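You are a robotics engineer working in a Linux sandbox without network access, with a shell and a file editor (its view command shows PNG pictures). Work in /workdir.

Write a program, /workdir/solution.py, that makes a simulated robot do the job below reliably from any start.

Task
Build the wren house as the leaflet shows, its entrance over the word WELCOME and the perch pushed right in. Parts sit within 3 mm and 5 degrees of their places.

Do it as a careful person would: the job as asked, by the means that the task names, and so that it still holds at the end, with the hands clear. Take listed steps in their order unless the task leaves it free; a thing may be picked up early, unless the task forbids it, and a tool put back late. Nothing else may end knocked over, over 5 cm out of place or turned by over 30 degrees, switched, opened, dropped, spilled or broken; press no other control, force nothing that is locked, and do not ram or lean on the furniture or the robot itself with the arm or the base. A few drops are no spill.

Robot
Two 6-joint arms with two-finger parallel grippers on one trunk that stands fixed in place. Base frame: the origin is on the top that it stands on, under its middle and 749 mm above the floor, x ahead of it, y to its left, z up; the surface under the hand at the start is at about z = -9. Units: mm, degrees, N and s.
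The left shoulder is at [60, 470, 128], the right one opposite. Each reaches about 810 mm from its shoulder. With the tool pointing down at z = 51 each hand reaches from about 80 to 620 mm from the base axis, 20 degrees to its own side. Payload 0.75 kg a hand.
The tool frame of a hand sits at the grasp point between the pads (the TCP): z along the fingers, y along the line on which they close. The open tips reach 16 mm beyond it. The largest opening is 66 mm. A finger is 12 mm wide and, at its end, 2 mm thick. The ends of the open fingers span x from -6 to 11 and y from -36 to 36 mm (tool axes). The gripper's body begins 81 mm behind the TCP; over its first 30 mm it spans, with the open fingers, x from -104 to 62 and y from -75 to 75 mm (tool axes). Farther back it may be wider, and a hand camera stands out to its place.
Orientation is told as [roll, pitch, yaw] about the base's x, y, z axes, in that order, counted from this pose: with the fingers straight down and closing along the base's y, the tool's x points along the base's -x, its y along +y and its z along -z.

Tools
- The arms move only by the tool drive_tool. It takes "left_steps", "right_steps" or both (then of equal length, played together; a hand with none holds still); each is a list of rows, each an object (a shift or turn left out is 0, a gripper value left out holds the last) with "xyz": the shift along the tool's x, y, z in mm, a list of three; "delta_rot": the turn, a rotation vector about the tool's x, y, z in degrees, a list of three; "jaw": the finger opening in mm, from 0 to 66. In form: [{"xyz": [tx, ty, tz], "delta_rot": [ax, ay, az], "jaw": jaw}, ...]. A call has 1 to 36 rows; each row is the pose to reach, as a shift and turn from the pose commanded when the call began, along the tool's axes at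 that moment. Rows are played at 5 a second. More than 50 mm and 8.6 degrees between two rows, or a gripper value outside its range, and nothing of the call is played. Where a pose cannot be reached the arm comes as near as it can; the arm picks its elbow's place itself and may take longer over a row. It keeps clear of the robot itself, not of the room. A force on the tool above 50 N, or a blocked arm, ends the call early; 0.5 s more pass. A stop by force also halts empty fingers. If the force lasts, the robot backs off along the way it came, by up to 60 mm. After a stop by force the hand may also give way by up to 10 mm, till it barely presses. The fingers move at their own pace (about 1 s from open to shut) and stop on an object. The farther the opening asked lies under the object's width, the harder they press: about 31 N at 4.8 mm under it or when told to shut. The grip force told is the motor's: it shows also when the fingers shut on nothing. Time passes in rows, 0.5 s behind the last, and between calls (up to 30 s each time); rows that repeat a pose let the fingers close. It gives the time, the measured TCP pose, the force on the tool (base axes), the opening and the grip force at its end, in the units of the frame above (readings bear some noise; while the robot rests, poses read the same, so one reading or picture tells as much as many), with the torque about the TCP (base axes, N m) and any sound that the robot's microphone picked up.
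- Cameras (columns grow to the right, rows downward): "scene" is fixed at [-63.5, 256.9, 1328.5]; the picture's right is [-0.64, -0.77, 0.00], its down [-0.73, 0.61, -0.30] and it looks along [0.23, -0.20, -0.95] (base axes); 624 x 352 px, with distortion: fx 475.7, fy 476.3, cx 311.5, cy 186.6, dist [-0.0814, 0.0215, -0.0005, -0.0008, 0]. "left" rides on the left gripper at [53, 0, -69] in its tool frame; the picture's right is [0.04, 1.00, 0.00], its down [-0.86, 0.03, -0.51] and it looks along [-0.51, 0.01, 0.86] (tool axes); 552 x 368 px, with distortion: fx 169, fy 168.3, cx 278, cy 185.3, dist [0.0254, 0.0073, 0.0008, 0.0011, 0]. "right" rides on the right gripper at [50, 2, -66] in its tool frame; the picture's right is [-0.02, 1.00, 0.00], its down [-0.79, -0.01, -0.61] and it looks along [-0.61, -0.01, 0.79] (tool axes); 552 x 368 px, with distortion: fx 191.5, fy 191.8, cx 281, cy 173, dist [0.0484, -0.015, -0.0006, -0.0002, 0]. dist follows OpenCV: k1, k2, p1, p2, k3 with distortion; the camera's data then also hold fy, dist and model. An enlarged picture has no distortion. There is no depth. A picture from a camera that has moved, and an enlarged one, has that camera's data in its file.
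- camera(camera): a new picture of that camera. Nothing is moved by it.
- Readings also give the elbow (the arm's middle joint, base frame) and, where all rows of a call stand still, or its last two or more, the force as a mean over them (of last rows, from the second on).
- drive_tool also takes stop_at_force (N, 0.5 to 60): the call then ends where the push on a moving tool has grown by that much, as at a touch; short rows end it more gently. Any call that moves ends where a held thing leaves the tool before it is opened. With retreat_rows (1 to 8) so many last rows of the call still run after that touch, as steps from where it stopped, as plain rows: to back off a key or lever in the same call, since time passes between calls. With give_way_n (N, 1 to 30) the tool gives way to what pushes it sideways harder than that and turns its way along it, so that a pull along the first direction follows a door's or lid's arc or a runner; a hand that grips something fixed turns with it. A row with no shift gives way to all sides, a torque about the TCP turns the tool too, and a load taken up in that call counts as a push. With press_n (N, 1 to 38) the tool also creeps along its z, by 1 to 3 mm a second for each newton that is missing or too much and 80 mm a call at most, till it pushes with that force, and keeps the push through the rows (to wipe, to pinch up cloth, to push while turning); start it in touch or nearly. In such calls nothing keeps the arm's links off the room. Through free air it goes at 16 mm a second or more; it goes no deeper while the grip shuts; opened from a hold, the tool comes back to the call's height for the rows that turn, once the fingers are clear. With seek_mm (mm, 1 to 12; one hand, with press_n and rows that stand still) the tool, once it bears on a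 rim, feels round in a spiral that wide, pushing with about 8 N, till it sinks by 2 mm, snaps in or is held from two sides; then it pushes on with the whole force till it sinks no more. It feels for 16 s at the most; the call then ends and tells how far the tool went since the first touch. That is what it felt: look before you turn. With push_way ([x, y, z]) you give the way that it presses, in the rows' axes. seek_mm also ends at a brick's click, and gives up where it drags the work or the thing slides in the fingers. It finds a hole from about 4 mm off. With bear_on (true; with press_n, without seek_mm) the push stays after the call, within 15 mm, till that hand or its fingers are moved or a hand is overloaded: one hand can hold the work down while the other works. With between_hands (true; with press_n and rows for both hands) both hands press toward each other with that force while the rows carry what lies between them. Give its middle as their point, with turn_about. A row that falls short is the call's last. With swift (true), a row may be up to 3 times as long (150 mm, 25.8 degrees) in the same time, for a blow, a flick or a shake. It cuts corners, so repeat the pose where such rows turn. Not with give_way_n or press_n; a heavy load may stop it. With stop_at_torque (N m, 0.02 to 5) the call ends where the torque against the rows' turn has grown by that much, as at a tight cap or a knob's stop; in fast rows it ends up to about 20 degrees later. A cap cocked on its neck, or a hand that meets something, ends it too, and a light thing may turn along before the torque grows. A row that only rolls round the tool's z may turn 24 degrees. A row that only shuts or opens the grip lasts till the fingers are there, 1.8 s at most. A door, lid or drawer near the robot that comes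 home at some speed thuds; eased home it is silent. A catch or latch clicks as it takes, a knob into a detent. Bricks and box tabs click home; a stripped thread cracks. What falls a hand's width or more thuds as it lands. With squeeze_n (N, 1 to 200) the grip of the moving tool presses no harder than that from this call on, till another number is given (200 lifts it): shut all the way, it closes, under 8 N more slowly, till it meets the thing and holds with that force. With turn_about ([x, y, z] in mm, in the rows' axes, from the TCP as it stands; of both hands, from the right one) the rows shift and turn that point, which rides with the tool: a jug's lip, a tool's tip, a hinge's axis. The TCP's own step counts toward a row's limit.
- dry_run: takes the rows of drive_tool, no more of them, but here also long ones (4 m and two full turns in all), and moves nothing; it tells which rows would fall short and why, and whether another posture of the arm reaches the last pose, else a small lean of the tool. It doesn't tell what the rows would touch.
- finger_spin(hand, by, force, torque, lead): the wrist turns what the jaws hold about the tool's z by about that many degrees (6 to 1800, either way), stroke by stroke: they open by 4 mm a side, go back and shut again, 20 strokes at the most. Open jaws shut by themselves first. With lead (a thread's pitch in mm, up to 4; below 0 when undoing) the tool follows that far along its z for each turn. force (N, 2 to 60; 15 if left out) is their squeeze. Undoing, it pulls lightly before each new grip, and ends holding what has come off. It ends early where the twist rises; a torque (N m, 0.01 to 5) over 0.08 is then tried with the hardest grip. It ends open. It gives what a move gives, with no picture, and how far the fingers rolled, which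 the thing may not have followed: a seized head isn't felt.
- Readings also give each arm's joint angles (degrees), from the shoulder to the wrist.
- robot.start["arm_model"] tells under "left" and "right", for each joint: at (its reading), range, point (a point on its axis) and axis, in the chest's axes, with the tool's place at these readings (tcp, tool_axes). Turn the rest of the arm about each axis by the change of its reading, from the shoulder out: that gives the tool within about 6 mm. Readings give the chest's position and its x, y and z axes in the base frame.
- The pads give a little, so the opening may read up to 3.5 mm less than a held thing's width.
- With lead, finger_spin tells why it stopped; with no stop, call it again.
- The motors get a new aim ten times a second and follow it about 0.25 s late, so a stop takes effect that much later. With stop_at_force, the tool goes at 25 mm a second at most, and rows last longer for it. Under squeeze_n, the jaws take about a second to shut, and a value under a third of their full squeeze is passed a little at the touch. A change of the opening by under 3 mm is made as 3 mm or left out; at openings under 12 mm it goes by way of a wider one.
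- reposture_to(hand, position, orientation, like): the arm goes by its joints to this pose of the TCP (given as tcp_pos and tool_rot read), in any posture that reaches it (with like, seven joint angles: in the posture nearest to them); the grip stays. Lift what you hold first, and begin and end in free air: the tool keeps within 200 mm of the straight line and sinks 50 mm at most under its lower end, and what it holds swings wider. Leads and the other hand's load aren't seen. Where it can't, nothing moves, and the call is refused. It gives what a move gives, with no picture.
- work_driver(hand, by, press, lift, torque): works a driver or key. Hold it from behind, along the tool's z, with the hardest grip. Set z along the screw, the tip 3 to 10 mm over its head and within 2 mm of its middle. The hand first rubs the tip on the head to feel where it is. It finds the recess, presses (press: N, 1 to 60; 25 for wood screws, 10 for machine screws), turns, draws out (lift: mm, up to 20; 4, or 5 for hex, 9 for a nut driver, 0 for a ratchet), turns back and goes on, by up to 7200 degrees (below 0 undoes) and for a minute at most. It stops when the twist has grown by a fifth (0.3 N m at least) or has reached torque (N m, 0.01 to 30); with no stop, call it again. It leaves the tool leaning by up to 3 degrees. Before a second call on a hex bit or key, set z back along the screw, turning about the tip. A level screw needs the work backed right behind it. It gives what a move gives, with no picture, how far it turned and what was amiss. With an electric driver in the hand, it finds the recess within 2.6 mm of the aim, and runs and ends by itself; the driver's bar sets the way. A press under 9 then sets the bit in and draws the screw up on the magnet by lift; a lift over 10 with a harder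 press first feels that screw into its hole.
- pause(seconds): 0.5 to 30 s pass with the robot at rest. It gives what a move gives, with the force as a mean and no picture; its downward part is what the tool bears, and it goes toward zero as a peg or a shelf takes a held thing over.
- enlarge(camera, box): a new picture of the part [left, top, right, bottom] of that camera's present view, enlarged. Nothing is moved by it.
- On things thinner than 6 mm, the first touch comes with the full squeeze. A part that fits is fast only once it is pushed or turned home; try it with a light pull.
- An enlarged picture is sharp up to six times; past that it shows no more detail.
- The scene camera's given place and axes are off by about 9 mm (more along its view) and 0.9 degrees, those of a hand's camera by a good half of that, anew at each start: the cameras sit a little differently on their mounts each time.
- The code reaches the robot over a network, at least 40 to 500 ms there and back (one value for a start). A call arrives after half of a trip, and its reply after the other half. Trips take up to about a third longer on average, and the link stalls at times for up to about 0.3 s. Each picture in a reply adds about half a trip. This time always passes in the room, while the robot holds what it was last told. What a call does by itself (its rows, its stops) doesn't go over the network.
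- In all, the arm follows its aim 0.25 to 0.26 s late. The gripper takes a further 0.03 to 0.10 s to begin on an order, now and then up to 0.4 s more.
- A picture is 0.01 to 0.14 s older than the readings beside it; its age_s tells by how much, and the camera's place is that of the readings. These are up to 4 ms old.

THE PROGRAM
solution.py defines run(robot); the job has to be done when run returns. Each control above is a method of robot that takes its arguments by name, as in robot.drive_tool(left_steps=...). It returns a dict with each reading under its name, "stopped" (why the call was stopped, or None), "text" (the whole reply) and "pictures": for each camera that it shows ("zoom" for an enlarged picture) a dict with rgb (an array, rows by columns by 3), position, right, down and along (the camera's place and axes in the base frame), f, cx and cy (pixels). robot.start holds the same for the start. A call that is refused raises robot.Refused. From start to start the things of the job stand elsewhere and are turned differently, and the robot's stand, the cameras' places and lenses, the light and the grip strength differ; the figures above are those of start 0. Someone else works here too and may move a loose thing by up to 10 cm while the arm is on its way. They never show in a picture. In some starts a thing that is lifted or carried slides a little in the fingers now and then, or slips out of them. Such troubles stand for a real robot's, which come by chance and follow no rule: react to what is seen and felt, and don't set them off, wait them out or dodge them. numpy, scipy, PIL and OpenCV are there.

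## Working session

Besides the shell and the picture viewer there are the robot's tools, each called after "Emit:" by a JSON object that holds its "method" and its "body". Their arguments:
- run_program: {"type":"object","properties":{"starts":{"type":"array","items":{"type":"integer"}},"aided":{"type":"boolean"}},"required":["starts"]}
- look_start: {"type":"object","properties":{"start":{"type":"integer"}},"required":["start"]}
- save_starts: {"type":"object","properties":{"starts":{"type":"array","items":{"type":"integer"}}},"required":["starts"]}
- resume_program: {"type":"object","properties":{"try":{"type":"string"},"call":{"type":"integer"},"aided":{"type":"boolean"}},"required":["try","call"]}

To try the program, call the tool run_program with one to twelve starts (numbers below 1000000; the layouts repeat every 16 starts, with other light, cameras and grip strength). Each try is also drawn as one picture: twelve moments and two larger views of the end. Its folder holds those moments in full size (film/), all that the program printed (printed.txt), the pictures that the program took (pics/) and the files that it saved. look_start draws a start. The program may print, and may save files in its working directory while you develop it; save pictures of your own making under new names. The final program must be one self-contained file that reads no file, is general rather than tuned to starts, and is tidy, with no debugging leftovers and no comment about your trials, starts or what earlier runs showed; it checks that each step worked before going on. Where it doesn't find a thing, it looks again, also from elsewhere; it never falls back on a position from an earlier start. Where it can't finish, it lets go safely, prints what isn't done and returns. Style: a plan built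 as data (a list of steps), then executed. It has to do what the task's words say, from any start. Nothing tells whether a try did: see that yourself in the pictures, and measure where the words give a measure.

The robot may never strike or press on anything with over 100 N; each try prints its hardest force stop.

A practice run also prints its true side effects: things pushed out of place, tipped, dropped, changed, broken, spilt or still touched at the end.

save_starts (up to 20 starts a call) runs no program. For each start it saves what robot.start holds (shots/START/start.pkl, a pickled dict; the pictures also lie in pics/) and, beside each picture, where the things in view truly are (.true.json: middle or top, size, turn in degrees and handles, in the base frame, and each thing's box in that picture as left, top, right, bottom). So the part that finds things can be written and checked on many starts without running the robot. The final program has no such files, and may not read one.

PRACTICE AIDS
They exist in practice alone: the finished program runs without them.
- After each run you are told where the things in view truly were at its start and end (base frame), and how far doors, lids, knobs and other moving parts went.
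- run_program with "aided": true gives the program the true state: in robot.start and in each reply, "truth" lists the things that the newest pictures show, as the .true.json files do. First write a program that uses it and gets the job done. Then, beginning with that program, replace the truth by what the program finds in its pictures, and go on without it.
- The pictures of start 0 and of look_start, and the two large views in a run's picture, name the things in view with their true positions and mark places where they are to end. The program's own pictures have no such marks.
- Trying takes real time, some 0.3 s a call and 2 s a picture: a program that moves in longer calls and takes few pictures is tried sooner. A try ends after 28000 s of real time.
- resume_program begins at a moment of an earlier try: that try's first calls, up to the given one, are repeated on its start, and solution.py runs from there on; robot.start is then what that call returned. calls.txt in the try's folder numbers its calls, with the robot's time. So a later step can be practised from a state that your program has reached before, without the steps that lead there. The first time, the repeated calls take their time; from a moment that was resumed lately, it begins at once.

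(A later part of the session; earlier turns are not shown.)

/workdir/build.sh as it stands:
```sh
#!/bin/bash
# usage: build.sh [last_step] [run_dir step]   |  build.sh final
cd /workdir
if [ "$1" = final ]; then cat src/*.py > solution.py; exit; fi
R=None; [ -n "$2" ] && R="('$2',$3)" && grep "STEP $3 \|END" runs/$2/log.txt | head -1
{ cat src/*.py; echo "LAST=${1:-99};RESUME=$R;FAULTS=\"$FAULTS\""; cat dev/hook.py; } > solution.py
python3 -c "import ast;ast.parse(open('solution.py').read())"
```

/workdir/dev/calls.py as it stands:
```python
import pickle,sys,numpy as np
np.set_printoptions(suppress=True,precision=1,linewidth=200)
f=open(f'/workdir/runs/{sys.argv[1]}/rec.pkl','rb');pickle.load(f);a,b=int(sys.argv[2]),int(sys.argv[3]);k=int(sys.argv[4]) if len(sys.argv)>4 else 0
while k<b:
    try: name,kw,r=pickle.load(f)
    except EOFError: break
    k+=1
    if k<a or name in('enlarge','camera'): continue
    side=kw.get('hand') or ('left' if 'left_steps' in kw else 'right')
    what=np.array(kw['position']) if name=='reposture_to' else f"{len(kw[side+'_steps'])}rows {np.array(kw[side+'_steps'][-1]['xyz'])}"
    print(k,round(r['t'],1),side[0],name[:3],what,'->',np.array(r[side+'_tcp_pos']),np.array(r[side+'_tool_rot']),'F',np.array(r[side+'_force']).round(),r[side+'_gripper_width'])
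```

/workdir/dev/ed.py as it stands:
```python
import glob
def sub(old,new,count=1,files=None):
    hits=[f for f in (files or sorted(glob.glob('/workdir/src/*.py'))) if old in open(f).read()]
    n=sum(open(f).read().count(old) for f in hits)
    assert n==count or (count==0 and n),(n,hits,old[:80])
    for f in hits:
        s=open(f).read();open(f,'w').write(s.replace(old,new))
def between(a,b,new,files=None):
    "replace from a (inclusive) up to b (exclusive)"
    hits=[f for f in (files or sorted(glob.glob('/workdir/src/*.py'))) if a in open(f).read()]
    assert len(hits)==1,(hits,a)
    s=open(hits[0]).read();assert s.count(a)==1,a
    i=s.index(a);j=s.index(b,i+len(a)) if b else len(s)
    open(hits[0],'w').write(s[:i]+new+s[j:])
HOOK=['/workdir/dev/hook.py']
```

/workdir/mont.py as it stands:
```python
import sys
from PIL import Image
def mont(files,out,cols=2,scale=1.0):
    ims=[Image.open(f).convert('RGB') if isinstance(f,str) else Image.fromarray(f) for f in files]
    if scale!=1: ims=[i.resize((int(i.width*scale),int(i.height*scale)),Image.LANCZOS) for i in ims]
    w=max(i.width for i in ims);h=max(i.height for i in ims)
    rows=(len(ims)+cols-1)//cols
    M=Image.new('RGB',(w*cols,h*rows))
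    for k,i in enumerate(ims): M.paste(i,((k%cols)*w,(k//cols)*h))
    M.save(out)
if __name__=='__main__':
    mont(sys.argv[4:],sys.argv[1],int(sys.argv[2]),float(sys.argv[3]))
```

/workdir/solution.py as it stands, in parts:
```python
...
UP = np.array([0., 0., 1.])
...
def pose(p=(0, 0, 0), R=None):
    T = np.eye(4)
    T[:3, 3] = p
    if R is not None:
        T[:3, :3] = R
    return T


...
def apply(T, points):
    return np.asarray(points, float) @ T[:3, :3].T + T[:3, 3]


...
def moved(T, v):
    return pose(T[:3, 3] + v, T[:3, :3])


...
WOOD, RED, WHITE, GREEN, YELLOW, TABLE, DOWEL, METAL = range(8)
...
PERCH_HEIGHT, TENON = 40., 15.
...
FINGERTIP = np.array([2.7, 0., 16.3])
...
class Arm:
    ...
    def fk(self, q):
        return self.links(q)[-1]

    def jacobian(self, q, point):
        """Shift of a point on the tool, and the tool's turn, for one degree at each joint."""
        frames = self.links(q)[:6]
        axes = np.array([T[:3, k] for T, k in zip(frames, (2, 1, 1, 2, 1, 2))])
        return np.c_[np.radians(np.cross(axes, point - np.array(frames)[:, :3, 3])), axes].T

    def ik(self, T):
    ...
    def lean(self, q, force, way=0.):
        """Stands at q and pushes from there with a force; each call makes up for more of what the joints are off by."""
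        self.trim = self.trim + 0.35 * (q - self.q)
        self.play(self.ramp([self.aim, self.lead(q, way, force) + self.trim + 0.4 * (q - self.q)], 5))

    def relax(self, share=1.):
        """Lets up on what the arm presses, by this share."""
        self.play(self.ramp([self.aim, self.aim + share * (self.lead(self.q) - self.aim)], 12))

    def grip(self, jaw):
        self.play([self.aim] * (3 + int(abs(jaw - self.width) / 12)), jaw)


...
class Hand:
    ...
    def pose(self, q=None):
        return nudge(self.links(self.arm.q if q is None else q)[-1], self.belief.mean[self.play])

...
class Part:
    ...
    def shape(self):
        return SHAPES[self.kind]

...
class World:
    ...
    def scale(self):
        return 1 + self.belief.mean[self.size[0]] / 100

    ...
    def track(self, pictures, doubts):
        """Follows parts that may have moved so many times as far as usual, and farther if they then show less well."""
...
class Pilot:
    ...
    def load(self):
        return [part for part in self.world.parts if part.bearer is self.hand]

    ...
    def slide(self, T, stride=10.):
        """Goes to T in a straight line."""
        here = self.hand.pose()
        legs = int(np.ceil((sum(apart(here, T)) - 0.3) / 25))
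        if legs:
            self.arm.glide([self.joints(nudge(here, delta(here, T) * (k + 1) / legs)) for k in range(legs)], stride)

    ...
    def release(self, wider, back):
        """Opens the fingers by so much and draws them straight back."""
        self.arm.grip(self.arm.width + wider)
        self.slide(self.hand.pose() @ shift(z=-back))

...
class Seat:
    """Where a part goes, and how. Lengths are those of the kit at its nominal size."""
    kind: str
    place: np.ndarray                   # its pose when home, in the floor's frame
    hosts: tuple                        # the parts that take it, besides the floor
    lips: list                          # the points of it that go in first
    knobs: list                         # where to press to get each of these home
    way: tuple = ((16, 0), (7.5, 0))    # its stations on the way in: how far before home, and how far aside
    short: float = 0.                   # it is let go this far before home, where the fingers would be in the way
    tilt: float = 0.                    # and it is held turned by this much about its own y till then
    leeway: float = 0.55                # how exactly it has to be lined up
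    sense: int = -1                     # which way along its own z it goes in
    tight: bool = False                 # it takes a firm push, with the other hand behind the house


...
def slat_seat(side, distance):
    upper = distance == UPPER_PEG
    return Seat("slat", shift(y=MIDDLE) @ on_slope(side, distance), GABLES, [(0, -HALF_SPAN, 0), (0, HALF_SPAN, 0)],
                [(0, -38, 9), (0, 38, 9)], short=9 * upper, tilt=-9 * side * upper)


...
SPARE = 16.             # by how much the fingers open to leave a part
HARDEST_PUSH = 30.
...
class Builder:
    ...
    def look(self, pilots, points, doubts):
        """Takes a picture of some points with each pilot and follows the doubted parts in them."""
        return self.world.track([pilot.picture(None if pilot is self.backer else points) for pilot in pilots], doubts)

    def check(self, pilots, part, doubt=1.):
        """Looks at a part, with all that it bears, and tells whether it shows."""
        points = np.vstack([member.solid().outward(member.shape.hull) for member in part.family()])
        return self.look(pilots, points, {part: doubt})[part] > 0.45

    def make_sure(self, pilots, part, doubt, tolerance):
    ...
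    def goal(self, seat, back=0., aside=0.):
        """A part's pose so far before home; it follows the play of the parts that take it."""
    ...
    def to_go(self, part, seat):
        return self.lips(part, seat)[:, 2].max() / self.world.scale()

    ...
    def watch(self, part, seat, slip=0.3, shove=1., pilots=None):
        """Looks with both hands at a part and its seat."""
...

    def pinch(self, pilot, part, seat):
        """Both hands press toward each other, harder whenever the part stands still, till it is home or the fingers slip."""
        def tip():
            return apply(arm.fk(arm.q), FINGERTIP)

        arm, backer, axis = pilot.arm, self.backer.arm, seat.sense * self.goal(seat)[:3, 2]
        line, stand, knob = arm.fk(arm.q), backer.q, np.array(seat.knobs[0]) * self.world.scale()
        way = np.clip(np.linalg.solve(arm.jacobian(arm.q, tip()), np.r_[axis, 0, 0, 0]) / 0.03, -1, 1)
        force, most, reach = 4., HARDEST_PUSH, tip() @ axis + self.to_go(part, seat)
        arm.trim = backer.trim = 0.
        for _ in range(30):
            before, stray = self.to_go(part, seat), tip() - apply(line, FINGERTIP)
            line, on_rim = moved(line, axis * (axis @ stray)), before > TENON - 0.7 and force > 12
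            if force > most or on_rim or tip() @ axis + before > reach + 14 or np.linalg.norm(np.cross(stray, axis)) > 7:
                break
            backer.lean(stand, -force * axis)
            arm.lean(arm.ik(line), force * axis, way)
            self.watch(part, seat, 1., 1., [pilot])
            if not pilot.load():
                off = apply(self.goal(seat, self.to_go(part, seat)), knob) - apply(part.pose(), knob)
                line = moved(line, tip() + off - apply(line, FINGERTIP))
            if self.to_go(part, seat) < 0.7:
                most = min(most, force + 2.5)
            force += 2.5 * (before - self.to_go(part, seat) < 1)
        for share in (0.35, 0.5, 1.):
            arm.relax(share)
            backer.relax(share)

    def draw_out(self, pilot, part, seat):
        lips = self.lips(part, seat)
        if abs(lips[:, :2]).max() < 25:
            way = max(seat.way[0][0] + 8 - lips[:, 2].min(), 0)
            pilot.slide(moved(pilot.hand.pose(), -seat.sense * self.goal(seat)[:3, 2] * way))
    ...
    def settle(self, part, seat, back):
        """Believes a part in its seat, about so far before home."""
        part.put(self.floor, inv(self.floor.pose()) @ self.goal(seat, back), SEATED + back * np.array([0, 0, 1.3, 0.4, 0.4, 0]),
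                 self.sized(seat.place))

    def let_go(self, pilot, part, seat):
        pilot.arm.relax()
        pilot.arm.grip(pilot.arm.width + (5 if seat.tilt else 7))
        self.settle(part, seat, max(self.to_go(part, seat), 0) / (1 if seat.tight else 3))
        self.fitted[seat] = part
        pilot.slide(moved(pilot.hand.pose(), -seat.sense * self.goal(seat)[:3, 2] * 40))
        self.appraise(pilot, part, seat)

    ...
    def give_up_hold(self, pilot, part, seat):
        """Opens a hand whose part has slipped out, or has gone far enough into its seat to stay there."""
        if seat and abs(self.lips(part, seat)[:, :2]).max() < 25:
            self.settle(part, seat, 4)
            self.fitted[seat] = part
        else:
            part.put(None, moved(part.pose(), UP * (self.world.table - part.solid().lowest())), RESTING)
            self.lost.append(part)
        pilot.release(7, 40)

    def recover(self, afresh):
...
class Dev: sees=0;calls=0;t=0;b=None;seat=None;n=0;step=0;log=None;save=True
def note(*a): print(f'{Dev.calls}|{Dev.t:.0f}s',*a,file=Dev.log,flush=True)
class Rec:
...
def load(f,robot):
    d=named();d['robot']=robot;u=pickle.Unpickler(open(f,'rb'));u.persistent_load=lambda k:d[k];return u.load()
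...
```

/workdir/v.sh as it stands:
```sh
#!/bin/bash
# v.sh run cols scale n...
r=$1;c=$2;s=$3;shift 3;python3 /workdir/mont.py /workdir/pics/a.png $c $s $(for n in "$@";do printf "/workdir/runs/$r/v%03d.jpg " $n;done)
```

```bash
cd /workdir && cat src/f_survey.py
```

```text
# ---------------------------------------------------------------- first survey

PLAN_CORNER = np.array([60., -540., 0.])


def plan_grid(step, z):
    """Points all over the work top at one height: rows along x, columns along y."""
    x, y = np.meshgrid(np.arange(PLAN_CORNER[0], 680., step), np.arange(PLAN_CORNER[1], 540., step), indexing="ij")
    return np.stack([x, y, np.full_like(x, z)], -1)


def landmarks(picture):
    """Distinct spots of a picture, found as they look from above: places, turns, looks and rays."""
    step, camera = 1.1, picture.camera()
    grid = plan_grid(step, 10.)
    seen = apply(inv(camera), grid)
    uv = picture.project(seen)
    usable = picture.shows(seen, 6) & (picture.sample(picture.fingers(), uv) == 0)
    grey = np.log(picture.smooth + 40) @ np.float32([0.7, 0.5, -0.2])
    above = cv2.normalize(picture.sample(grey, uv), None, 0, 255, cv2.NORM_MINMAX, cv2.CV_8U)
    spots, looks = cv2.SIFT_create(1200, 4, 0.012, 8, 1.4, enable_precise_upscale=True).detectAndCompute(above, usable.astype(np.uint8))
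    places = grid[0, 0] + step * np.array([(s.pt[1], s.pt[0], 0) for s in spots]).reshape(-1, 3)
    return places, np.array([s.angle for s in spots]), looks, unit(apply(inv(camera), places))


def shared_rays(first, second):
    (places1, turns1, looks1, rays1), (places2, turns2, looks2, rays2) = first, second
    if min(len(places1), len(places2)) < 10:
        return rays1[:0], rays2[:0]
    unlike = 1 - unit(np.sqrt(looks1)) @ unit(np.sqrt(looks2)).T
    unlike[(cdist(places1, places2) > 110) | (abs(wrap(turns1[:, None] - turns2)) > 30)] = 0.2
    best, two = unlike.argmin(1), np.partition(unlike, 1, 1)
    sure = (two[:, 0] < 0.6 * two[:, 1]) & (two[:, 0] < 0.07) & (unlike.argmin(0)[best] == np.arange(len(best)))
    return rays1[sure], rays2[best[sure]]


def calibrate(belief, pictures):
    """Corrects joint readings and camera mounts so that the rays to the same spots meet."""
    marks = [landmarks(picture) for picture in pictures]
    pairs = [(i, j, *shared_rays(marks[i], marks[j])) for i, j in combinations(range(len(pictures)), 2)]
    pairs = [pair for pair in pairs if len(pair[2]) >= 5]
    prior = belief.mean.copy()
    for tolerance in np.geomspace(0.1, 0.003, 16):
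        cameras = [picture.camera() for picture in pictures]
        motions = [picture.hand.camera_motions(picture.q) for picture in pictures]
        for picture, motion in zip(pictures, motions):
            motion[:, picture.hand.play] = 0
        H, g, agreed = np.zeros_like(belief.cov), np.zeros_like(prior), 0
        for i, j, rays1, rays2 in pairs:
            d1, d2 = rays1 @ cameras[i][:3, :3].T, rays2 @ cameras[j][:3, :3].T
            m1, m2 = np.cross(cameras[i][:3, 3], d1), np.cross(cameras[j][:3, 3], d2)
            baseline = cameras[j][:3, 3] - cameras[i][:3, 3]
            lever = np.linalg.norm(np.c_[np.cross(baseline, d1), np.cross(baseline, d2)], axis=1) + 5
            miss = (d1 * m2 + d2 * m1).sum(1) / lever
            J = np.c_[np.cross(d1, d2), np.cross(d1, m2) + np.cross(m1, d2)] / lever[:, None] @ (motions[i] - motions[j])
            weight = 1 / (1 + (miss / tolerance) ** 2) ** 2 / 0.004 ** 2 / (1 + len(miss) / 15)
            H, g, agreed = H + (J.T * weight) @ J, g - J.T @ (weight * miss), agreed + (abs(miss) < tolerance).sum()
        belief.step(prior, H, g)
    belief.cov = belief.posterior(H / 3)
    return agreed


def colour_cast(pictures):
    """The shift of hue under which a camera's view of the work top looks most like the known paints."""
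    grid, hues = plan_grid(22., 5.)[2:20], []
    for picture in pictures:
        seen = apply(inv(picture.camera()), grid)
        uv = picture.project(seen)
        usable = picture.shows(seen) & (picture.sample(picture.fingers(), uv) == 0) & (np.linalg.norm(seen, axis=-1) < 420)
        hues.append(hue(picture.sample(picture.smooth, uv))[usable])
    casts = np.array(list(product(np.arange(-0.12, 0.121, 0.02), repeat=2)))
    return max(casts, key=lambda cast: np.log(paint_odds(np.vstack(hues) - cast)[:, (WOOD, TABLE)].sum(1) + 0.05).mean() - 25 * cast @ cast)


class Chart:
    """Level slices through the room that tell how much each spot looks like a paint, from all sides."""

    STEP = 2.5

    def __init__(self, pictures):
        self.pictures, self.slices = pictures, {}
        self.images = [(picture.paints(), picture.fingers()) for picture in pictures]

    def blot(self, solid):
        """Leaves out of the chart what a known thing covers."""
        self.slices = {}
        for picture, (_, covered) in zip(self.pictures, self.images):
            seen = apply(inv(picture.camera()), solid.outward(solid.shape.hull))
            if picture.shows(seen).any():
                cv2.fillConvexPoly(covered, cv2.convexHull(picture.project(seen).astype(np.int32)), 1)

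    def slice(self, z):
        """Paint shares at one height, and the weight of the views behind them."""
        z = 6 * round(z / 6)
        if z not in self.slices:
            grid = plan_grid(self.STEP, z).astype(np.float32)
            shares, total = 0., 0.
            for picture, (image, covered) in zip(self.pictures, self.images):
                seen = cv2.transform(grid, inv(picture.camera())[:3])
                uv, distance = picture.project(seen), np.linalg.norm(seen, axis=-1)
                weight = np.minimum(picture.f[0] / distance, 1) * ((picture.frame[2, 3] - z) / distance) ** 2
                weight = (weight * picture.shows(seen) * (picture.sample(covered, uv) == 0)).astype(np.float32)
                shares, total = shares + picture.sample(image, uv) * weight[..., None], total + weight
            self.slices[z] = shares / 255 / (total[..., None] + 0.05), total
        return self.slices[z]

    def contrast(self, paint, z, half, M, side):
        """How much more of a paint there is in a rectangle than round it, for each cell of a turned grid."""
        cells = np.maximum(np.rint(half / self.STEP - 0.8), 1).astype(int)
        beside = np.rint((half * 1.06 + 5) / self.STEP).astype(int)
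        turned = cv2.warpAffine(self.slice(z)[0][..., paint] ** 2, M[::-1][:, (1, 0, 2)], (side, side),
                                flags=cv2.WARP_INVERSE_MAP | cv2.INTER_LINEAR)
        ends, flanks = cv2.blur(turned, (2 * cells[1] + 1, 3)), cv2.blur(turned, (3, 2 * cells[0] + 1))
        around = [np.roll(band, k * beside[axis], axis) for axis, band in enumerate((ends, flanks)) for k in (-1, 1)]
        return cv2.blur(turned, 2 * cells[::-1] + 1) - 0.5 * np.max(around, 0) - 0.1 * sum(around)

    def guesses(self, shape, rest, scale, supports, count):
        """The likeliest poses of a shape that lies turned by rest on one of the heights."""
        points = shape.points[shape.paints == shape.paint] @ rest.T * scale
        foot = np.r_[(points.min(0) + points.max(0))[:2] / 2, points[:, 2].min()]
        points = points - foot
        top, half = points[:, 2].max(), points.max(0)[:2]
        levels = [(z, abs(points[points[:, 2] > z]).max(0)[:2]) for z in ([top - 4] if top < 80 else top * np.r_[0.62, 0.76, 0.88])]
        grid, found = plan_grid(self.STEP, 0), []
        side, (di, dj) = int(np.hypot(*grid.shape[:2])), (half / self.STEP + 2).astype(int)
        for support, angle in product(supports, np.arange(0, 180, 4 if half.max() > 15 else 45)):
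            R = rot(z=angle)
            M = np.c_[R[:2, :2], np.array(grid.shape[:2]) / 2 - R[:2, :2] @ (side / 2, side / 2)]
            score = sum(self.contrast(shape.paint, support + z, section, M, side) for z, section in levels) / len(levels)
            for _ in range(count):
                i, j = np.unravel_index(score.argmax(), score.shape)
                found.append((score[i, j], pose((*(grid[0, 0, :2] + self.STEP * M @ (i, j, 1)), support), R)))
                score[max(i - di, 0):i + di, max(j - dj, 0):j + dj] = 0
        kept = []
        for score, T in sorted(found, key=lambda f: -f[0]):
            if score > 0.1 and len(kept) < count and all((abs(apply(inv(K), T[:3, 3])[:2]) > 0.6 * half + 5).any() for _, K in kept):
                kept.append((score, T))
        return [(score, T @ pose(-foot, rest)) for score, T in kept]


def best_views(pictures, solid, count=6):
    def worth(picture):
        seen = apply(inv(picture.camera()), solid.outward(solid.shape.points[::97]))
        free = picture.shows(seen) & (picture.sample(picture.fingers(), picture.project(seen)) == 0)
        return free.mean() * picture.f[0] / np.linalg.norm(seen, axis=1).mean()

    return sorted(pictures, key=worth)[-count:]


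def backing(world, pictures, part, counts=None):
    """The share of a part's edge points (of those that count) that the pictures bear out."""
    hits = [np.zeros(20)]
    for outline in world.outlines(pictures, part.family()):
        outline.search(3)
        hits.append(outline.hits(2.)[counts(outline.points) if counts else slice(None)])
    return np.concatenate(hits).mean()


def borne_out(world, pictures, part):
    return backing(world, best_views(pictures, part.solid()), part) > 0.6


def face_right(world, pictures, part):
    """Turns a part round if the edges that tell its two sides apart show better that way."""
    solid, views, trials = part.solid(), best_views(pictures, part.solid(), 8), []
    axis = solid.T[:3, 2] if part.kind in GABLES else UP
    options = [pose(solid.middle, rot(*angle * axis)) @ pose(-solid.middle) @ solid.T for angle in (0, 180)]
    edges = [cKDTree(apply(T, part.shape.points * solid.scale)) for T in options]

    def telling(points):
        return np.max([tree.query(part.solid().outward(points))[0] for tree in edges], 0) > 1.2

    for T in options:
        part.put(None, T, RESTING / 3)
        trials.append(backing(world, views, part, telling))
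    part.put(None, options[np.argmax(trials)], RESTING / 3, pose(solid.middle))


def entrance_shows(world, pictures, gable):
    kind, gable.kind = gable.kind, "entrance gable"
    share = backing(world, best_views(pictures, gable.solid(), 8), gable, lambda points: (abs(points - (0, 0, 68)) < (23, 20, 35)).all(1))
    gable.kind = kind
    return share


def find(world, chart, kind, count, rests, heights, sigmas=RESTING):
    """Up to count poses at which a part of this kind shows and no known part lies."""
    probe, found = world.probe, []
    probe.kind = kind
    others = [part.solid() for part in world.parts]
    for rest in rests:
        for score, T in chart.guesses(probe.shape, rest, world.scale(), world.table + np.array(heights), 2 * count + 7):
            size = world.belief.mean[world.size]
            probe.put(None, T, sigmas, pose(apply(T, probe.shape.middle)))
            if not any(probe.solid().overlaps(other) for other in others):
                views = best_views(chart.pictures, probe.solid())
                world.align(views, probe)
                found.append((0.8 * backing(world, views, probe) + 0.3 * score, probe.solid()))
            world.belief.mean[world.size] = size
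    kept = []
    for share, solid in sorted(found, key=lambda f: -f[0]):
        sunk = others and solid.lowest() < world.table + min(heights) - 8
        if share > 0.38 and not sunk and len(kept) < count and not any(solid.overlaps(other) for other in others + kept):
            kept.append(solid)
    return kept


# Kind (both gables count as plain at first), how many there are, and how high over the work top it may lie in its rack.
STOCK = [("slat", 4, (10, 16, 22)), ("floor", 1, (-6, 0, 6)), ("plain gable", 2, (1, 8)), ("board", 4, (1, 8)),
         ("beam", 1, (1, 8)), ("pot", 1, (1, 8)), ("perch", 1, (1, 8))]
TWO_FACED = ("floor", "perch", *GABLES)

# The ways that a part can lie, the usual one first.
RESTS = {"floor": [rot()], "slat": [rot()], "board": [rot(), rot(x=90)], "perch": [rot(x=-90), rot(x=90)],
         **dict.fromkeys((*GABLES, "beam", "pot"), [rot(), rot(x=90), rot(x=-90)])}


def take_stock(world, pictures):
    """Finds the parts that aren't known yet; tells the kinds of which some are still missing."""
    def wanted(kind, count):
        return count - sum(part.kind == kind for part in world.parts)

    chart, again = Chart(pictures), bool(world.parts)
    for kind, count, heights in STOCK:
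        rests = RESTS[kind][:3 if again or kind == "perch" else 1]
        solids = find(world, chart, kind, wanted(kind, count), rests, heights) if wanted(kind, count) else []
        if solids and not world.parts:
            world.belief.loosen(world.size, [1.], 0.)
            world.belief.mean[world.size] = 100 * (np.median([solid.scale for solid in solids]) - 1)
            world.table = np.median([solid.lowest() for solid in solids]) - np.median(heights)
        for solid in solids:
            part = Part(world, kind)
            part.put(None, solid.T, RESTING)
            world.parts.append(part)
            chart.blot(solid)
    world.see(pictures)
    for part in world.parts:
        if part.kind in TWO_FACED:
            face_right(world, pictures, part)
    world.see(pictures)
    world.parts = [part for part in world.parts if borne_out(world, pictures, part)]
    return [kind for kind, count, _ in STOCK if wanted(kind, count)]


def find_again(world, pictures, part):
    """Searches the pictures for a loose part that has been lost; tells whether it was found."""
    was, chart = part.pose(), Chart(pictures)
    world.parts.remove(part)
    for known in world.parts:
        if known.shape.paint == part.shape.paint or known.kind != "floor":
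            chart.blot(known.solid())
    solids = find(world, chart, part.kind, 1, RESTS[part.kind], (1, 7, 13, 19), FALLEN)
    world.parts.append(part)
    for solid in solids:
        part.put(None, solid.T, FALLEN / 2, pose(solid.middle))
        world.see(pictures)
        if part.kind in TWO_FACED:
            face_right(world, pictures, part)
            part.loosen(FALLEN / 6)
            world.see(pictures)
        if borne_out(world, pictures, part):
            return True
    part.put(None, was, RESTING)
    return False


def tell_gables_apart(world, pictures):
    gables = [part for part in world.parts if part.kind in GABLES and part.bearer is None]
    if len(gables) == 2 and all(borne_out(world, pictures, gable) or find_again(world, pictures, gable) for gable in gables):
        for gable, kind in zip(sorted(gables, key=lambda gable: entrance_shows(world, pictures, gable)), GABLES):
            gable.kind = kind


def find_house(world, pictures, floor):
    """Tries the floor, with all that it bears, at all places near the one where it was."""
    start, views, trials = floor.pose(), best_views(pictures[::2], floor.solid(), 3), []
    for x, y, angle in product(range(-90, 91, 30), range(-90, 91, 30), (-25, 0, 25)):
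        floor.put(None, nudge(start, np.array([x, y, 0, 0, 0, angle])), NUDGED * 12)
        world.align(views, floor)
        trials.append((backing(world, views, floor), floor.pose()))
    share, T = max(trials, key=lambda trial: trial[0])
    floor.put(None, T if share > 0.55 else start, NUDGED * 3)
    if share > 0.55:
        world.see(pictures)
    return share > 0.55


def free_ground(chart, parts, table):
    """For each cell of the chart, how far it is from anything but the work top and the parts that lie right on it."""
    grid = plan_grid(chart.STEP, table + 10)
    free = (chart.slice(table + 10)[0][..., WOOD] < 0.45) & (chart.slice(table + 10)[0][..., TABLE] > 0.25)
    gaps = np.min([part.solid().gaps(grid.reshape(-1, 3), 30) for part in parts if part.on_work_top()], 0).reshape(free.shape)
    specks, fringes = (cv2.morphologyEx((free | (gaps < 7)).astype(np.uint8), cv2.MORPH_CLOSE, np.ones((n, n))) for n in (3, 9))
    free = np.where(gaps < 25, fringes, specks)
    return chart.STEP * (cv2.distanceTransform(free, cv2.DIST_L2, 5) - cv2.distanceTransform(1 - free, cv2.DIST_L2, 5))


def leaflet(chart, floor, table):
    """The leaflet, found by the line behind the house's floor at which white begins."""
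    grid, shares = plan_grid(chart.STEP, table), chart.slice(table)[0]
    white = cv2.blur(shares[..., WHITE] - shares[..., TABLE], (31, 11))
    rise = (np.roll(white, -6, 0) - np.roll(white, 6, 0)) * (grid[..., 0] > floor[0] + 60)
    columns = [abs(grid[0, :, 1] - floor[1] - y).argmin() for y in (-60, 60)]
    a, b = (grid[rise[:, j].argmax(), j] for j in columns)
    angle = np.clip(np.degrees((a[0] - b[0]) / 120), -12, 12)
    return [Solid(LEAFLET, pose((a + b) / 2, rot(z=angle)))] if rise[:, columns].max(0).min() > 0.15 else []
```

```bash
cd /workdir && for d in runs/037* runs/030*; do echo -n "${d#runs/} "; sed -n '/STEP 2 /,/STEP 5 /p' $d/log.txt | grep ' grip \| grasp ' | awk '{if($2=="grip")printf "%s | ",$3; else printf "z%s ", $10}'; echo; done; cd dev; for r in 113 116 118 121 123 125 130 135 138 143 96 98; do n=$(sed -n '/STEP 3 /,/STEP 4 /p' ../runs/037_start$r/log.txt | grep letgo | head -1 | cut -d'|' -f1); python3 calls.py 037_start$r $((n-4)) $((n-2)) | cut -c1-140 | sed "s/^/$r /"; done
```

```text
037_start113 z0. 15.6 | z0. 14.5 | z0. 9.2 | 
037_start116 z0. 13.9 | z0. 13.8 | z0. 8.2 | 
037_start118 z0. 15.2 | z0. 15.3 | z0. 8.9 | 
037_start121 z0. 16.7 | z0. 16.7 | z29.1] 9.9 | 
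037_start123 z0. 15.1 | z0. 15.1 | z27.1] 8.8 | 0.0 | 
037_start125 z0. 15.9 | z0. 16.1 | z28.1] 9.4 | 
037_start130 z0. 15.4 | z0. 15.6 | z0. 9.2 | 
037_start135 z0. 16.5 | z0. 16.8 | z29.1] 9.8 | 
037_start138 z0. 15.1 | z0. 15.1 | 
037_start143 z0. 15.1 | z0. 14.8 | z0. 8.6 | 
037_start96 z0. 15.5 | z0. 15.5 | z27.2] 8.9 | 
037_start98 z0. 15.6 | z0. 15.4 | z0. 8.9 | 
030_start30 z0. 16.4 | z0. 16.6 | z28.8] 9.6 | 
030_start32 z0. 15.4 | z0. 15.6 | z27.2] 9.0 | 
030_start33 z0. 15.3 | z0. 15.6 | z27.4] 9.1 | 
030_start35 z0. 15.9 | z0. 16.1 | z28.2] 9.4 | 
030_start37 
030_start38 
030_start40 z0. 14.2 | z0. 14.4 | z25.7] 8.4 | 
030_start57 z0. 16.6 | z0. 16.9 | z29.2] 9.7 | 
030_start59 z0. 15.3 | z0. 15.5 | z27.1] 8.9 | 
030_start61 z0. 15.8 | z0. 16.0 | z28.1] 9.2 | 
113 206 339.7 l dri 3rows [  1.5   1.3 -10.7] -> [250.2 -42.7 109.5] [   1.3    1.  -177.6] F [-2.  8. -3.] 14.5
113 207 341.4 l dri 3rows [0. 0. 0.] -> [250.3 -43.6 109.3] [   1.5    1.  -177.6] F [  6. -15.   3.] 21.6
113 208 343.9 l dri 7rows [  0.9   2.6 -34.1] -> [250.7 -44.3 148. ] [   1.2    0.9 -177.6] F [-8. 22. -6.] 21.6
116 204 256.9 l dri 4rows [  2.5   2.6 -11.5] -> [255.  -43.7 101.2] [   2.5    1.2 -178.3] F [ 0. -2.  2.] 13.8
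116 205 258.5 l dri 3rows [0. 0. 0.] -> [255.4 -44.7 101.1] [   2.7    1.3 -178.3] F [  4. -11.   3.] 20.6
116 206 260.9 l dri 9rows [  1.7   3.4 -34.6] -> [255.6 -44.6 141. ] [   2.7    1.4 -178.6] F [-7. 19. -6.] 20.6
118 191 268.9 l dri 3rows [0.  0.3 5. ] -> [255.9 -29.3 113.4] [ -3.4   1.5 179. ] F [  7. -19.   7.] 15.3
118 192 270.4 l dri 3rows [0. 0. 0.] -> [255.8 -28.9 113.3] [ -3.5   1.5 179.1] F [ 1. -5.  1.] 22.3
118 193 272.4 l dri 7rows [  1.1  -2.2 -33.6] -> [256.2 -28.7 153.2] [ -3.4   1.6 179.4] F [-6. 18. -6.] 22.3
121 213 286.8 l dri 3rows [  3.3   1.8 -10.7] -> [254.2 -31.8 115.9] [   3.5    5.9 -177.9] F [ 0. -1.  1.] 16.7
121 214 288.2 l dri 3rows [0. 0. 0.] -> [254.3 -31.8 115.9] [   3.5    5.9 -177.9] F [ 1. -2.  0.] 23.5
121 215 290.7 l dri 9rows [  4.7   3.5 -39. ] -> [255.1 -31.9 157.3] [   3.6    6.  -177.5] F [-6. 16. -7.] 23.5
123 244 322.7 l dri 4rows [  0.3   1.1 -12.1] -> [254.4 -39.2 108.7] [   0.     2.9 -174.4] F [  5. -14.   5.] 14.8
123 245 324.2 l dri 3rows [0. 0. 0.] -> [254.3 -39.2 108.7] [   0.     2.8 -174.4] F [-0.  1. -2.] 21.9
123 246 326.3 l dri 7rows [  2.1   1.4 -34.2] -> [254.2 -38.8 145.7] [  -0.1    2.8 -174.2] F [-5. 16. -6.] 21.9
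125 198 253.1 l dri 3rows [-0.4  1.   3.9] -> [250.3  -6.5 117.5] [ -1.2   0.9 178.2] F [-1.  2. -2.] 16.1
125 199 254.5 l dri 3rows [0. 0. 0.] -> [250.6  -6.4 117.5] [ -1.2   1.  178.2] F [ 1. -2.  0.] 23.1
125 200 256.9 l dri 9rows [  0.8   1.2 -35.9] -> [250.1  -7.9 157.4] [ -1.2   0.9 178.2] F [-6. 15. -4.] 23.1
130 195 300.3 l dri 3rows [-2.4  0.4  5.2] -> [251.  -74.2 106.1] [   1.5   21.7 -176. ] F [ 0.  4. -2.] 15.6
130 196 301.9 l dri 3rows [0. 0. 0.] -> [251.  -74.2 106.1] [   1.5   21.7 -176. ] F [-0.  2. -1.] 22.8
130 197 304.1 l dri 7rows [ 12.5   1.5 -31.2] -> [250.9 -73.9 145.4] [   1.3   21.7 -176. ] F [-6. 23. -6.] 22.8
135 260 314.2 l dri 3rows [-2.   0.9  4.4] -> [248.1 -54.9 116.5] [  -1.9   18.6 -177. ] F [-2. 13. -5.] 16.8
135 261 315.7 l dri 3rows [0. 0. 0.] -> [248.1 -54.7 118.6] [  -1.8   18.7 -176.8] F [-4. 16. -4.] 23.8
135 262 317.7 l dri 7rows [ 11.9  -0.9 -33.9] -> [247.8 -54.8 156.3] [  -2.    18.5 -176.9] F [-6. 19. -6.] 23.8
138 185 277.0 l dri 3rows [ 1.3 -0.2  4. ] -> [249.2  -3.  115. ] [   0.3   -1.3 -179.8] F [  4. -10.   3.] 15.1
138 186 279.0 l dri 3rows [0. 0. 0.] -> [248.9  -2.3 114.9] [   0.1   -1.4 -179.9] F [-4.  9. -4.] 22.0
138 187 281.2 l dri 7rows [ -1.5   0.3 -49.7] -> [249.4  -3.3 153.4] [  0.2  -1.4 179.9] F [ 2. -2. -6.] 22.0
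143 236 359.6 l dri 3rows [ 1.8 -0.3  5.2] -> [248.1 -41.8 112.8] [  2.3   0.  176.8] F [  5. -10.   4.] 14.8
143 237 361.3 l dri 3rows [0. 0. 0.] -> [248.2 -42.  112.8] [  2.4   0.  176.8] F [  3. -10.   2.] 22.0
143 238 364.0 l dri 9rows [  0.8   1.6 -33.9] -> [248.7 -42.  151.9] [  2.5   0.2 176.3] F [-7. 20. -6.] 22.0
96 239 303.2 l dri 3rows [-0.6  0.1  5. ] -> [248.2 -45.6 107. ] [   0.4    5.6 -178.6] F [-0.  2. -2.] 15.5
96 240 304.6 l dri 3rows [0. 0. 0.] -> [248.2 -45.4 107. ] [   0.3    5.6 -178.6] F [-1.  3. -3.] 22.6
96 241 306.7 l dri 8rows [  4.    1.3 -33.9] -> [248.6 -46.2 146. ] [   0.2    5.6 -179.1] F [-7. 21. -7.] 22.6
98 192 255.8 l dri 3rows [-2.7  0.6  5. ] -> [251.8 -72.8 106.2] [   0.4   21.7 -176.2] F [-3. 16. -5.] 15.4
98 193 257.2 l dri 3rows [0. 0. 0.] -> [251.4 -72.9 106.1] [   0.4   21.6 -176.2] F [-1.  1. -0.] 22.2
98 194 259.2 l dri 7rows [ 12.8   0.5 -31.8] -> [252.  -72.1 145. ] [   0.3   21.8 -176.1] F [-4. 22. -6.] 22.2
```

```bash
cd /workdir/dev && python3 - <<'E'
from ed import *
sub('''    tilt: float = 0.                    # and it is held turned by this much about its own y till then
''','''    tilt: float = 0.                    # and it is held turned by this much about its own y till then
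    opening: float = 20.                # by how much the fingers open to leave it
''')
sub('''short=9 * upper, tilt=-9 * side * upper)''','''short=9 * upper, tilt=-9 * side * upper, opening=5 if upper else 7)''')
sub('''pilot.arm.grip(pilot.arm.width + (5 if seat.tilt else 7))''','''pilot.arm.grip(pilot.arm.width + seat.opening)''')
sub('''        pilot.release(7, 40)
''','''        pilot.release(seat.opening if seat else SPARE, 40)
''')
sub('''        return self.look(pilots, points, {part: doubt})[part] > 0.45
''','''        return self.look(pilots, points, {part: doubt})[part] > (0.35 if part.shape.paint == YELLOW else 0.45)
''')
between('''    def pinch(self''','''        for share in (0.35''','''    def pinch(self, pilot, part, seat):
        """Both hands press toward each other, harder whenever the part stands still, till it is home or the fingers slip."""
        def tip():
            return apply(arm.fk(arm.q), FINGERTIP)

        def hold():
            return apply(pilot.hand.pose(), FINGERTIP) - apply(part.pose(), knob)

        def across(vector):
            return np.linalg.norm(np.cross(vector, axis))

        arm, backer, axis = pilot.arm, self.backer.arm, seat.sense * self.goal(seat)[:3, 2]
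        line, stand, knob = arm.fk(arm.q), backer.q, np.array(seat.knobs[0]) * self.world.scale()
        way = np.clip(np.linalg.solve(arm.jacobian(arm.q, tip()), np.r_[axis, 0, 0, 0]) / 0.03, -1, 1)
        force, most, first_hold, moving = 4., HARDEST_PUSH, hold(), True
        arm.trim = backer.trim = 0.
        for _ in range(40):
            before, stray, slip = self.to_go(part, seat), tip() - apply(line, FINGERTIP), hold() - first_hold
            force += 2.5 * (not moving and across(stray) < 4)
            line, on_rim = moved(line, axis * (axis @ stray)), before > TENON - 0.7 and force > 12
            if force > most or on_rim or slip @ axis > 14 or across(slip) > 7 or across(stray) > 12:
                break
            backer.lean(stand, -force * axis)
            arm.lean(arm.ik(line), force * axis, way)
            self.watch(part, seat, 1., 1., [pilot])
            if not pilot.load():
                off = apply(self.goal(seat, self.to_go(part, seat)), knob) - apply(part.pose(), knob)
                line = moved(line, tip() + off.clip(-5, 5) - apply(line, FINGERTIP))
            if self.to_go(part, seat) < 0.7:
                most = min(most, force + 2.5)
            moving = before - self.to_go(part, seat) >= 1
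''')
E
cd .. && ./build.sh && cat >> solution.py <<'E'
def run(robot):
    Dev.log=open('log.txt','w');robot=Rec(robot)
    (b,pics,a,k,seat),Dev.calls,Dev.n=load('/workdir/runs/037_start138/s027.pkl',robot)
    Dev.b=b;Dev.seat=seat;b.world.track(pics,*a,**k)
    p=b.left;part=p.load()[0]
    p.arm.relax()
    for w in (7,13):
        p.arm.grip(p.arm.width+w);note('width',p.arm.width)
        b.watch(part,seat,2,3.)
    b.settle(part,seat,0);b.fitted[seat]=part
    for _ in range(4):
        p.slide(moved(p.hand.pose(),UP*10));b.watch(part,seat,1,3.)
E
```

```text
(no output)
```

Emit:
{"method": "resume_program", "body": {"try": "037_start138", "call": 184}}

```text
start 138: the program ran to its end; ended at 294 s after 19 calls; force stops 0; side effects: the hand isn't clear of wren front; picture: runs/038_start138/film.png
truly, at the start (base frame, mm): wren house floor middle [350.0, 12.0, 16.0], turned -88.0 degrees; entrance gable middle [391.0, 300.0, 69.0], turned 83.0 degrees; plain gable middle [455.0, 292.0, 69.0], turned -97.0 degrees; side board middle [395.0, 189.0, 28.0], turned -16.0 degrees; side board middle [314.0, 245.0, 28.0], turned 83.0 degrees; side board middle [269.0, 379.0, 28.0], turned -97.0 degrees; side board middle [254.0, 252.0, 28.0], turned -97.0 degrees; roof slat middle [386.0, -136.0, 21.0], turned 77.0 degrees; roof slat middle [365.0, -207.0, 21.0], turned 92.0 degrees; roof slat middle [368.0, -270.0, 21.0], turned 97.0 degrees; roof slat middle [321.0, -334.0, 21.0], turned 88.0 degrees; ridge beam middle [201.0, -182.0, 29.0], turned 83.0 degrees; chimney pot middle [228.0, -256.0, 26.0], turned 118.0 degrees; perch middle [188.0, -295.0, 14.0], turned 89.0 degrees; roof rack middle [298.0, -233.0, 8.0], turned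 -97.0 degrees; wall rack middle [356.0, 304.0, 10.0], turned -97.0 degrees
truly, at the end (base frame, mm): wren house floor middle [253.0, 36.0, 16.0], turned 0.0 degrees; entrance gable middle [253.0, -5.0, 79.0], turned 0.0 degrees; plain gable middle [253.0, 107.0, 79.0], turned 180.0 degrees; side board middle [395.0, 189.0, 28.0], turned -16.0 degrees; side board middle [314.0, 245.0, 28.0], turned 83.0 degrees; side board middle [269.0, 379.0, 28.0], turned -97.0 degrees; side board middle [254.0, 252.0, 28.0], turned -97.0 degrees; roof slat middle [386.0, -136.0, 21.0], turned 77.0 degrees; roof slat middle [365.0, -207.0, 21.0], turned 92.0 degrees; roof slat middle [368.0, -270.0, 21.0], turned 97.0 degrees; roof slat middle [321.0, -334.0, 21.0], turned 88.0 degrees; ridge beam middle [201.0, -182.0, 29.0], turned 83.0 degrees; chimney pot middle [228.0, -256.0, 26.0], turned 118.0 degrees; perch middle [188.0, -295.0, 14.0], turned 89.0 degrees; roof rack middle [298.0, -233.0, 8.0], turned -97.0 degrees; wren house leaflet middle [587.0, 5.0, 132.0], turned -97.0 degrees
```

```bash
cd /workdir && cut -c1-200 runs/038_start138/log.txt; ./v.sh 038_start138 2 0.6 28 29 31 33
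```

```text
184|0s see 27 floor=0.71 entra=0.86 @[254.2 35.5 17.1 -0.1] lips [-0.2 0.7 0.3] [-0.2 1. 0. ] ang [0.2 0.2 0.3] d[0. 0. -0.2 -0.3 -0.5 -0.3]
186|279s width 22.0
188|279s see 28 floor=0.75 entra=0.89 @[254.2 35.4 17.1 -0.2] lips [-0.3 0.7 0.3] [-0.3 0.5 0.4] ang [1.6 -0.1 -0.2] d[-0. 2.8 -0.5 1.1 -0.2 -0. ]
189|282s width 34.9
191|282s see 29 floor=0.78 entra=0.89 @[254.2 35.4 17.1 -0.1] lips [-0.2 0.6 0.3] [-0.2 0.5 0.2] ang [0.8 0. -0.1] d[0.5 2.3 -0.4 0.1 -0.3 -0.1]
194|285s see 30 floor=0.85 entra=0.91 @[254.2 35.4 17.1 -0.1] lips [-0.2 0.7 0. ] [-0.2 0.6 -0. ] ang [0.2 0. -0.1] d[-0.2 0.7 -0. 0.2 0. -0.1]
197|288s see 31 floor=0.86 entra=0.91 @[254.2 35.4 17.2 -0.1] lips [-0.3 0.8 -0. ] [-0.3 0.7 -0.1] ang [0.2 0. -0.1] d[-0.3 0.7 -0. 0.2 0. -0.1]
200|290s see 32 floor=0.87 entra=0.93 @[254.2 35.4 17.2 -0.1] lips [-0.3 0.7 -0. ] [-0.3 0.7 -0. ] ang [0.1 0. -0.1] d[-0.3 0.7 -0. 0.1 0. -0.1]
203|293s see 33 floor=0.87 entra=0.93 @[254.3 35.3 17.3 -0.1] lips [-0.3 0.7 -0. ] [-0.3 0.7 -0.1] ang [0.1 0.1 -0.1] d[-0.3 0.7 -0. 0.1 0.1 -0.1]
```

View /workdir/pics/a.png

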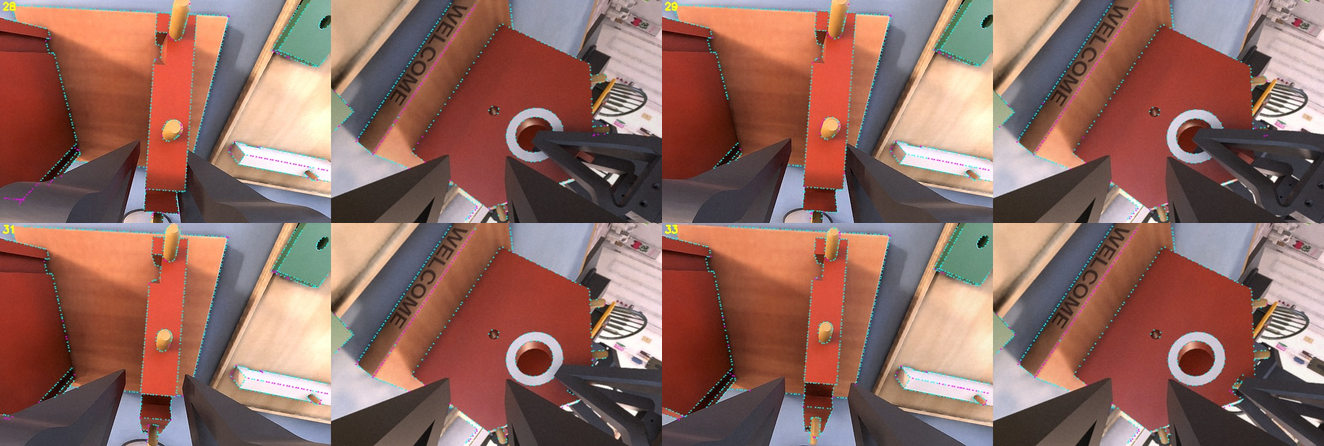

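```bash
cd /workdir && ./build.sh 99 037_start121 14
```

```text
709|932s STEP 14 perch, pushed right in real 1613 cpu 166
```

Emit:
{"method": "resume_program", "body": {"try": "037_start121", "call": 709}}

```text
start 121: the program ran to its end; ended at 1623 s after 579 calls; force stops 0; side effects: none; picture: runs/039_start121/film.png
truly, at the start (base frame, mm): wren house floor middle [371.0, 48.0, 8.0], turned 82.0 degrees; entrance gable middle [373.0, 283.0, 66.0], turned 85.0 degrees; plain gable middle [443.0, 277.0, 66.0], turned -95.0 degrees; side board middle [304.0, 358.0, 21.0], turned 85.0 degrees; side board middle [292.0, 221.0, 21.0], turned 85.0 degrees; side board middle [239.0, 364.0, 21.0], turned -95.0 degrees; side board middle [228.0, 226.0, 21.0], turned -95.0 degrees; roof slat middle [379.0, -141.0, 13.0], turned 88.0 degrees; roof slat middle [359.0, -214.0, 13.0], turned 86.0 degrees; roof slat middle [340.0, -299.0, 13.0], turned 84.0 degrees; roof slat middle [336.0, -371.0, 13.0], turned 90.0 degrees; ridge beam middle [164.0, -210.0, 22.0], turned -94.0 degrees; chimney pot middle [249.0, -131.0, 19.0], turned -43.0 degrees; perch middle [181.0, -338.0, 6.0], turned -104.0 degrees; roof rack middle [295.0, -252.0, -1.0], turned -95.0 degrees; wall rack middle [336.0, 286.0, 2.0], turned -95.0 degrees
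truly, at the end (base frame, mm): wren house floor middle [271.0, -12.0, 8.0], turned 4.0 degrees; entrance gable middle [274.0, -56.0, 77.0], turned 4.0 degrees; plain gable middle [266.0, 64.0, 77.0], turned -176.0 degrees; side board middle [211.0, 0.0, 32.0], turned -86.0 degrees; side board middle [328.0, 8.0, 32.0], turned 94.0 degrees; side board middle [212.0, 0.0, 75.0], turned 94.0 degrees; roof slat middle [337.0, 8.0, 107.0], turned -176.0 degrees; roof slat middle [301.0, 6.0, 133.0], turned -176.0 degrees; roof slat middle [202.0, 0.0, 107.0], turned -176.0 degrees; roof slat middle [238.0, 2.0, 133.0], turned -176.0 degrees; ridge beam middle [270.0, 4.0, 149.0], turned -86.0 degrees; chimney pot middle [270.0, 4.0, 178.0], turned -101.0 degrees; perch middle [275.0, -79.0, 54.0], turned 4.0 degrees; wall rack middle [336.0, 286.0, 2.0], turned -95.0 degrees; roof rack middle [299.0, -270.0, -1.0], turned -89.0 degrees
```

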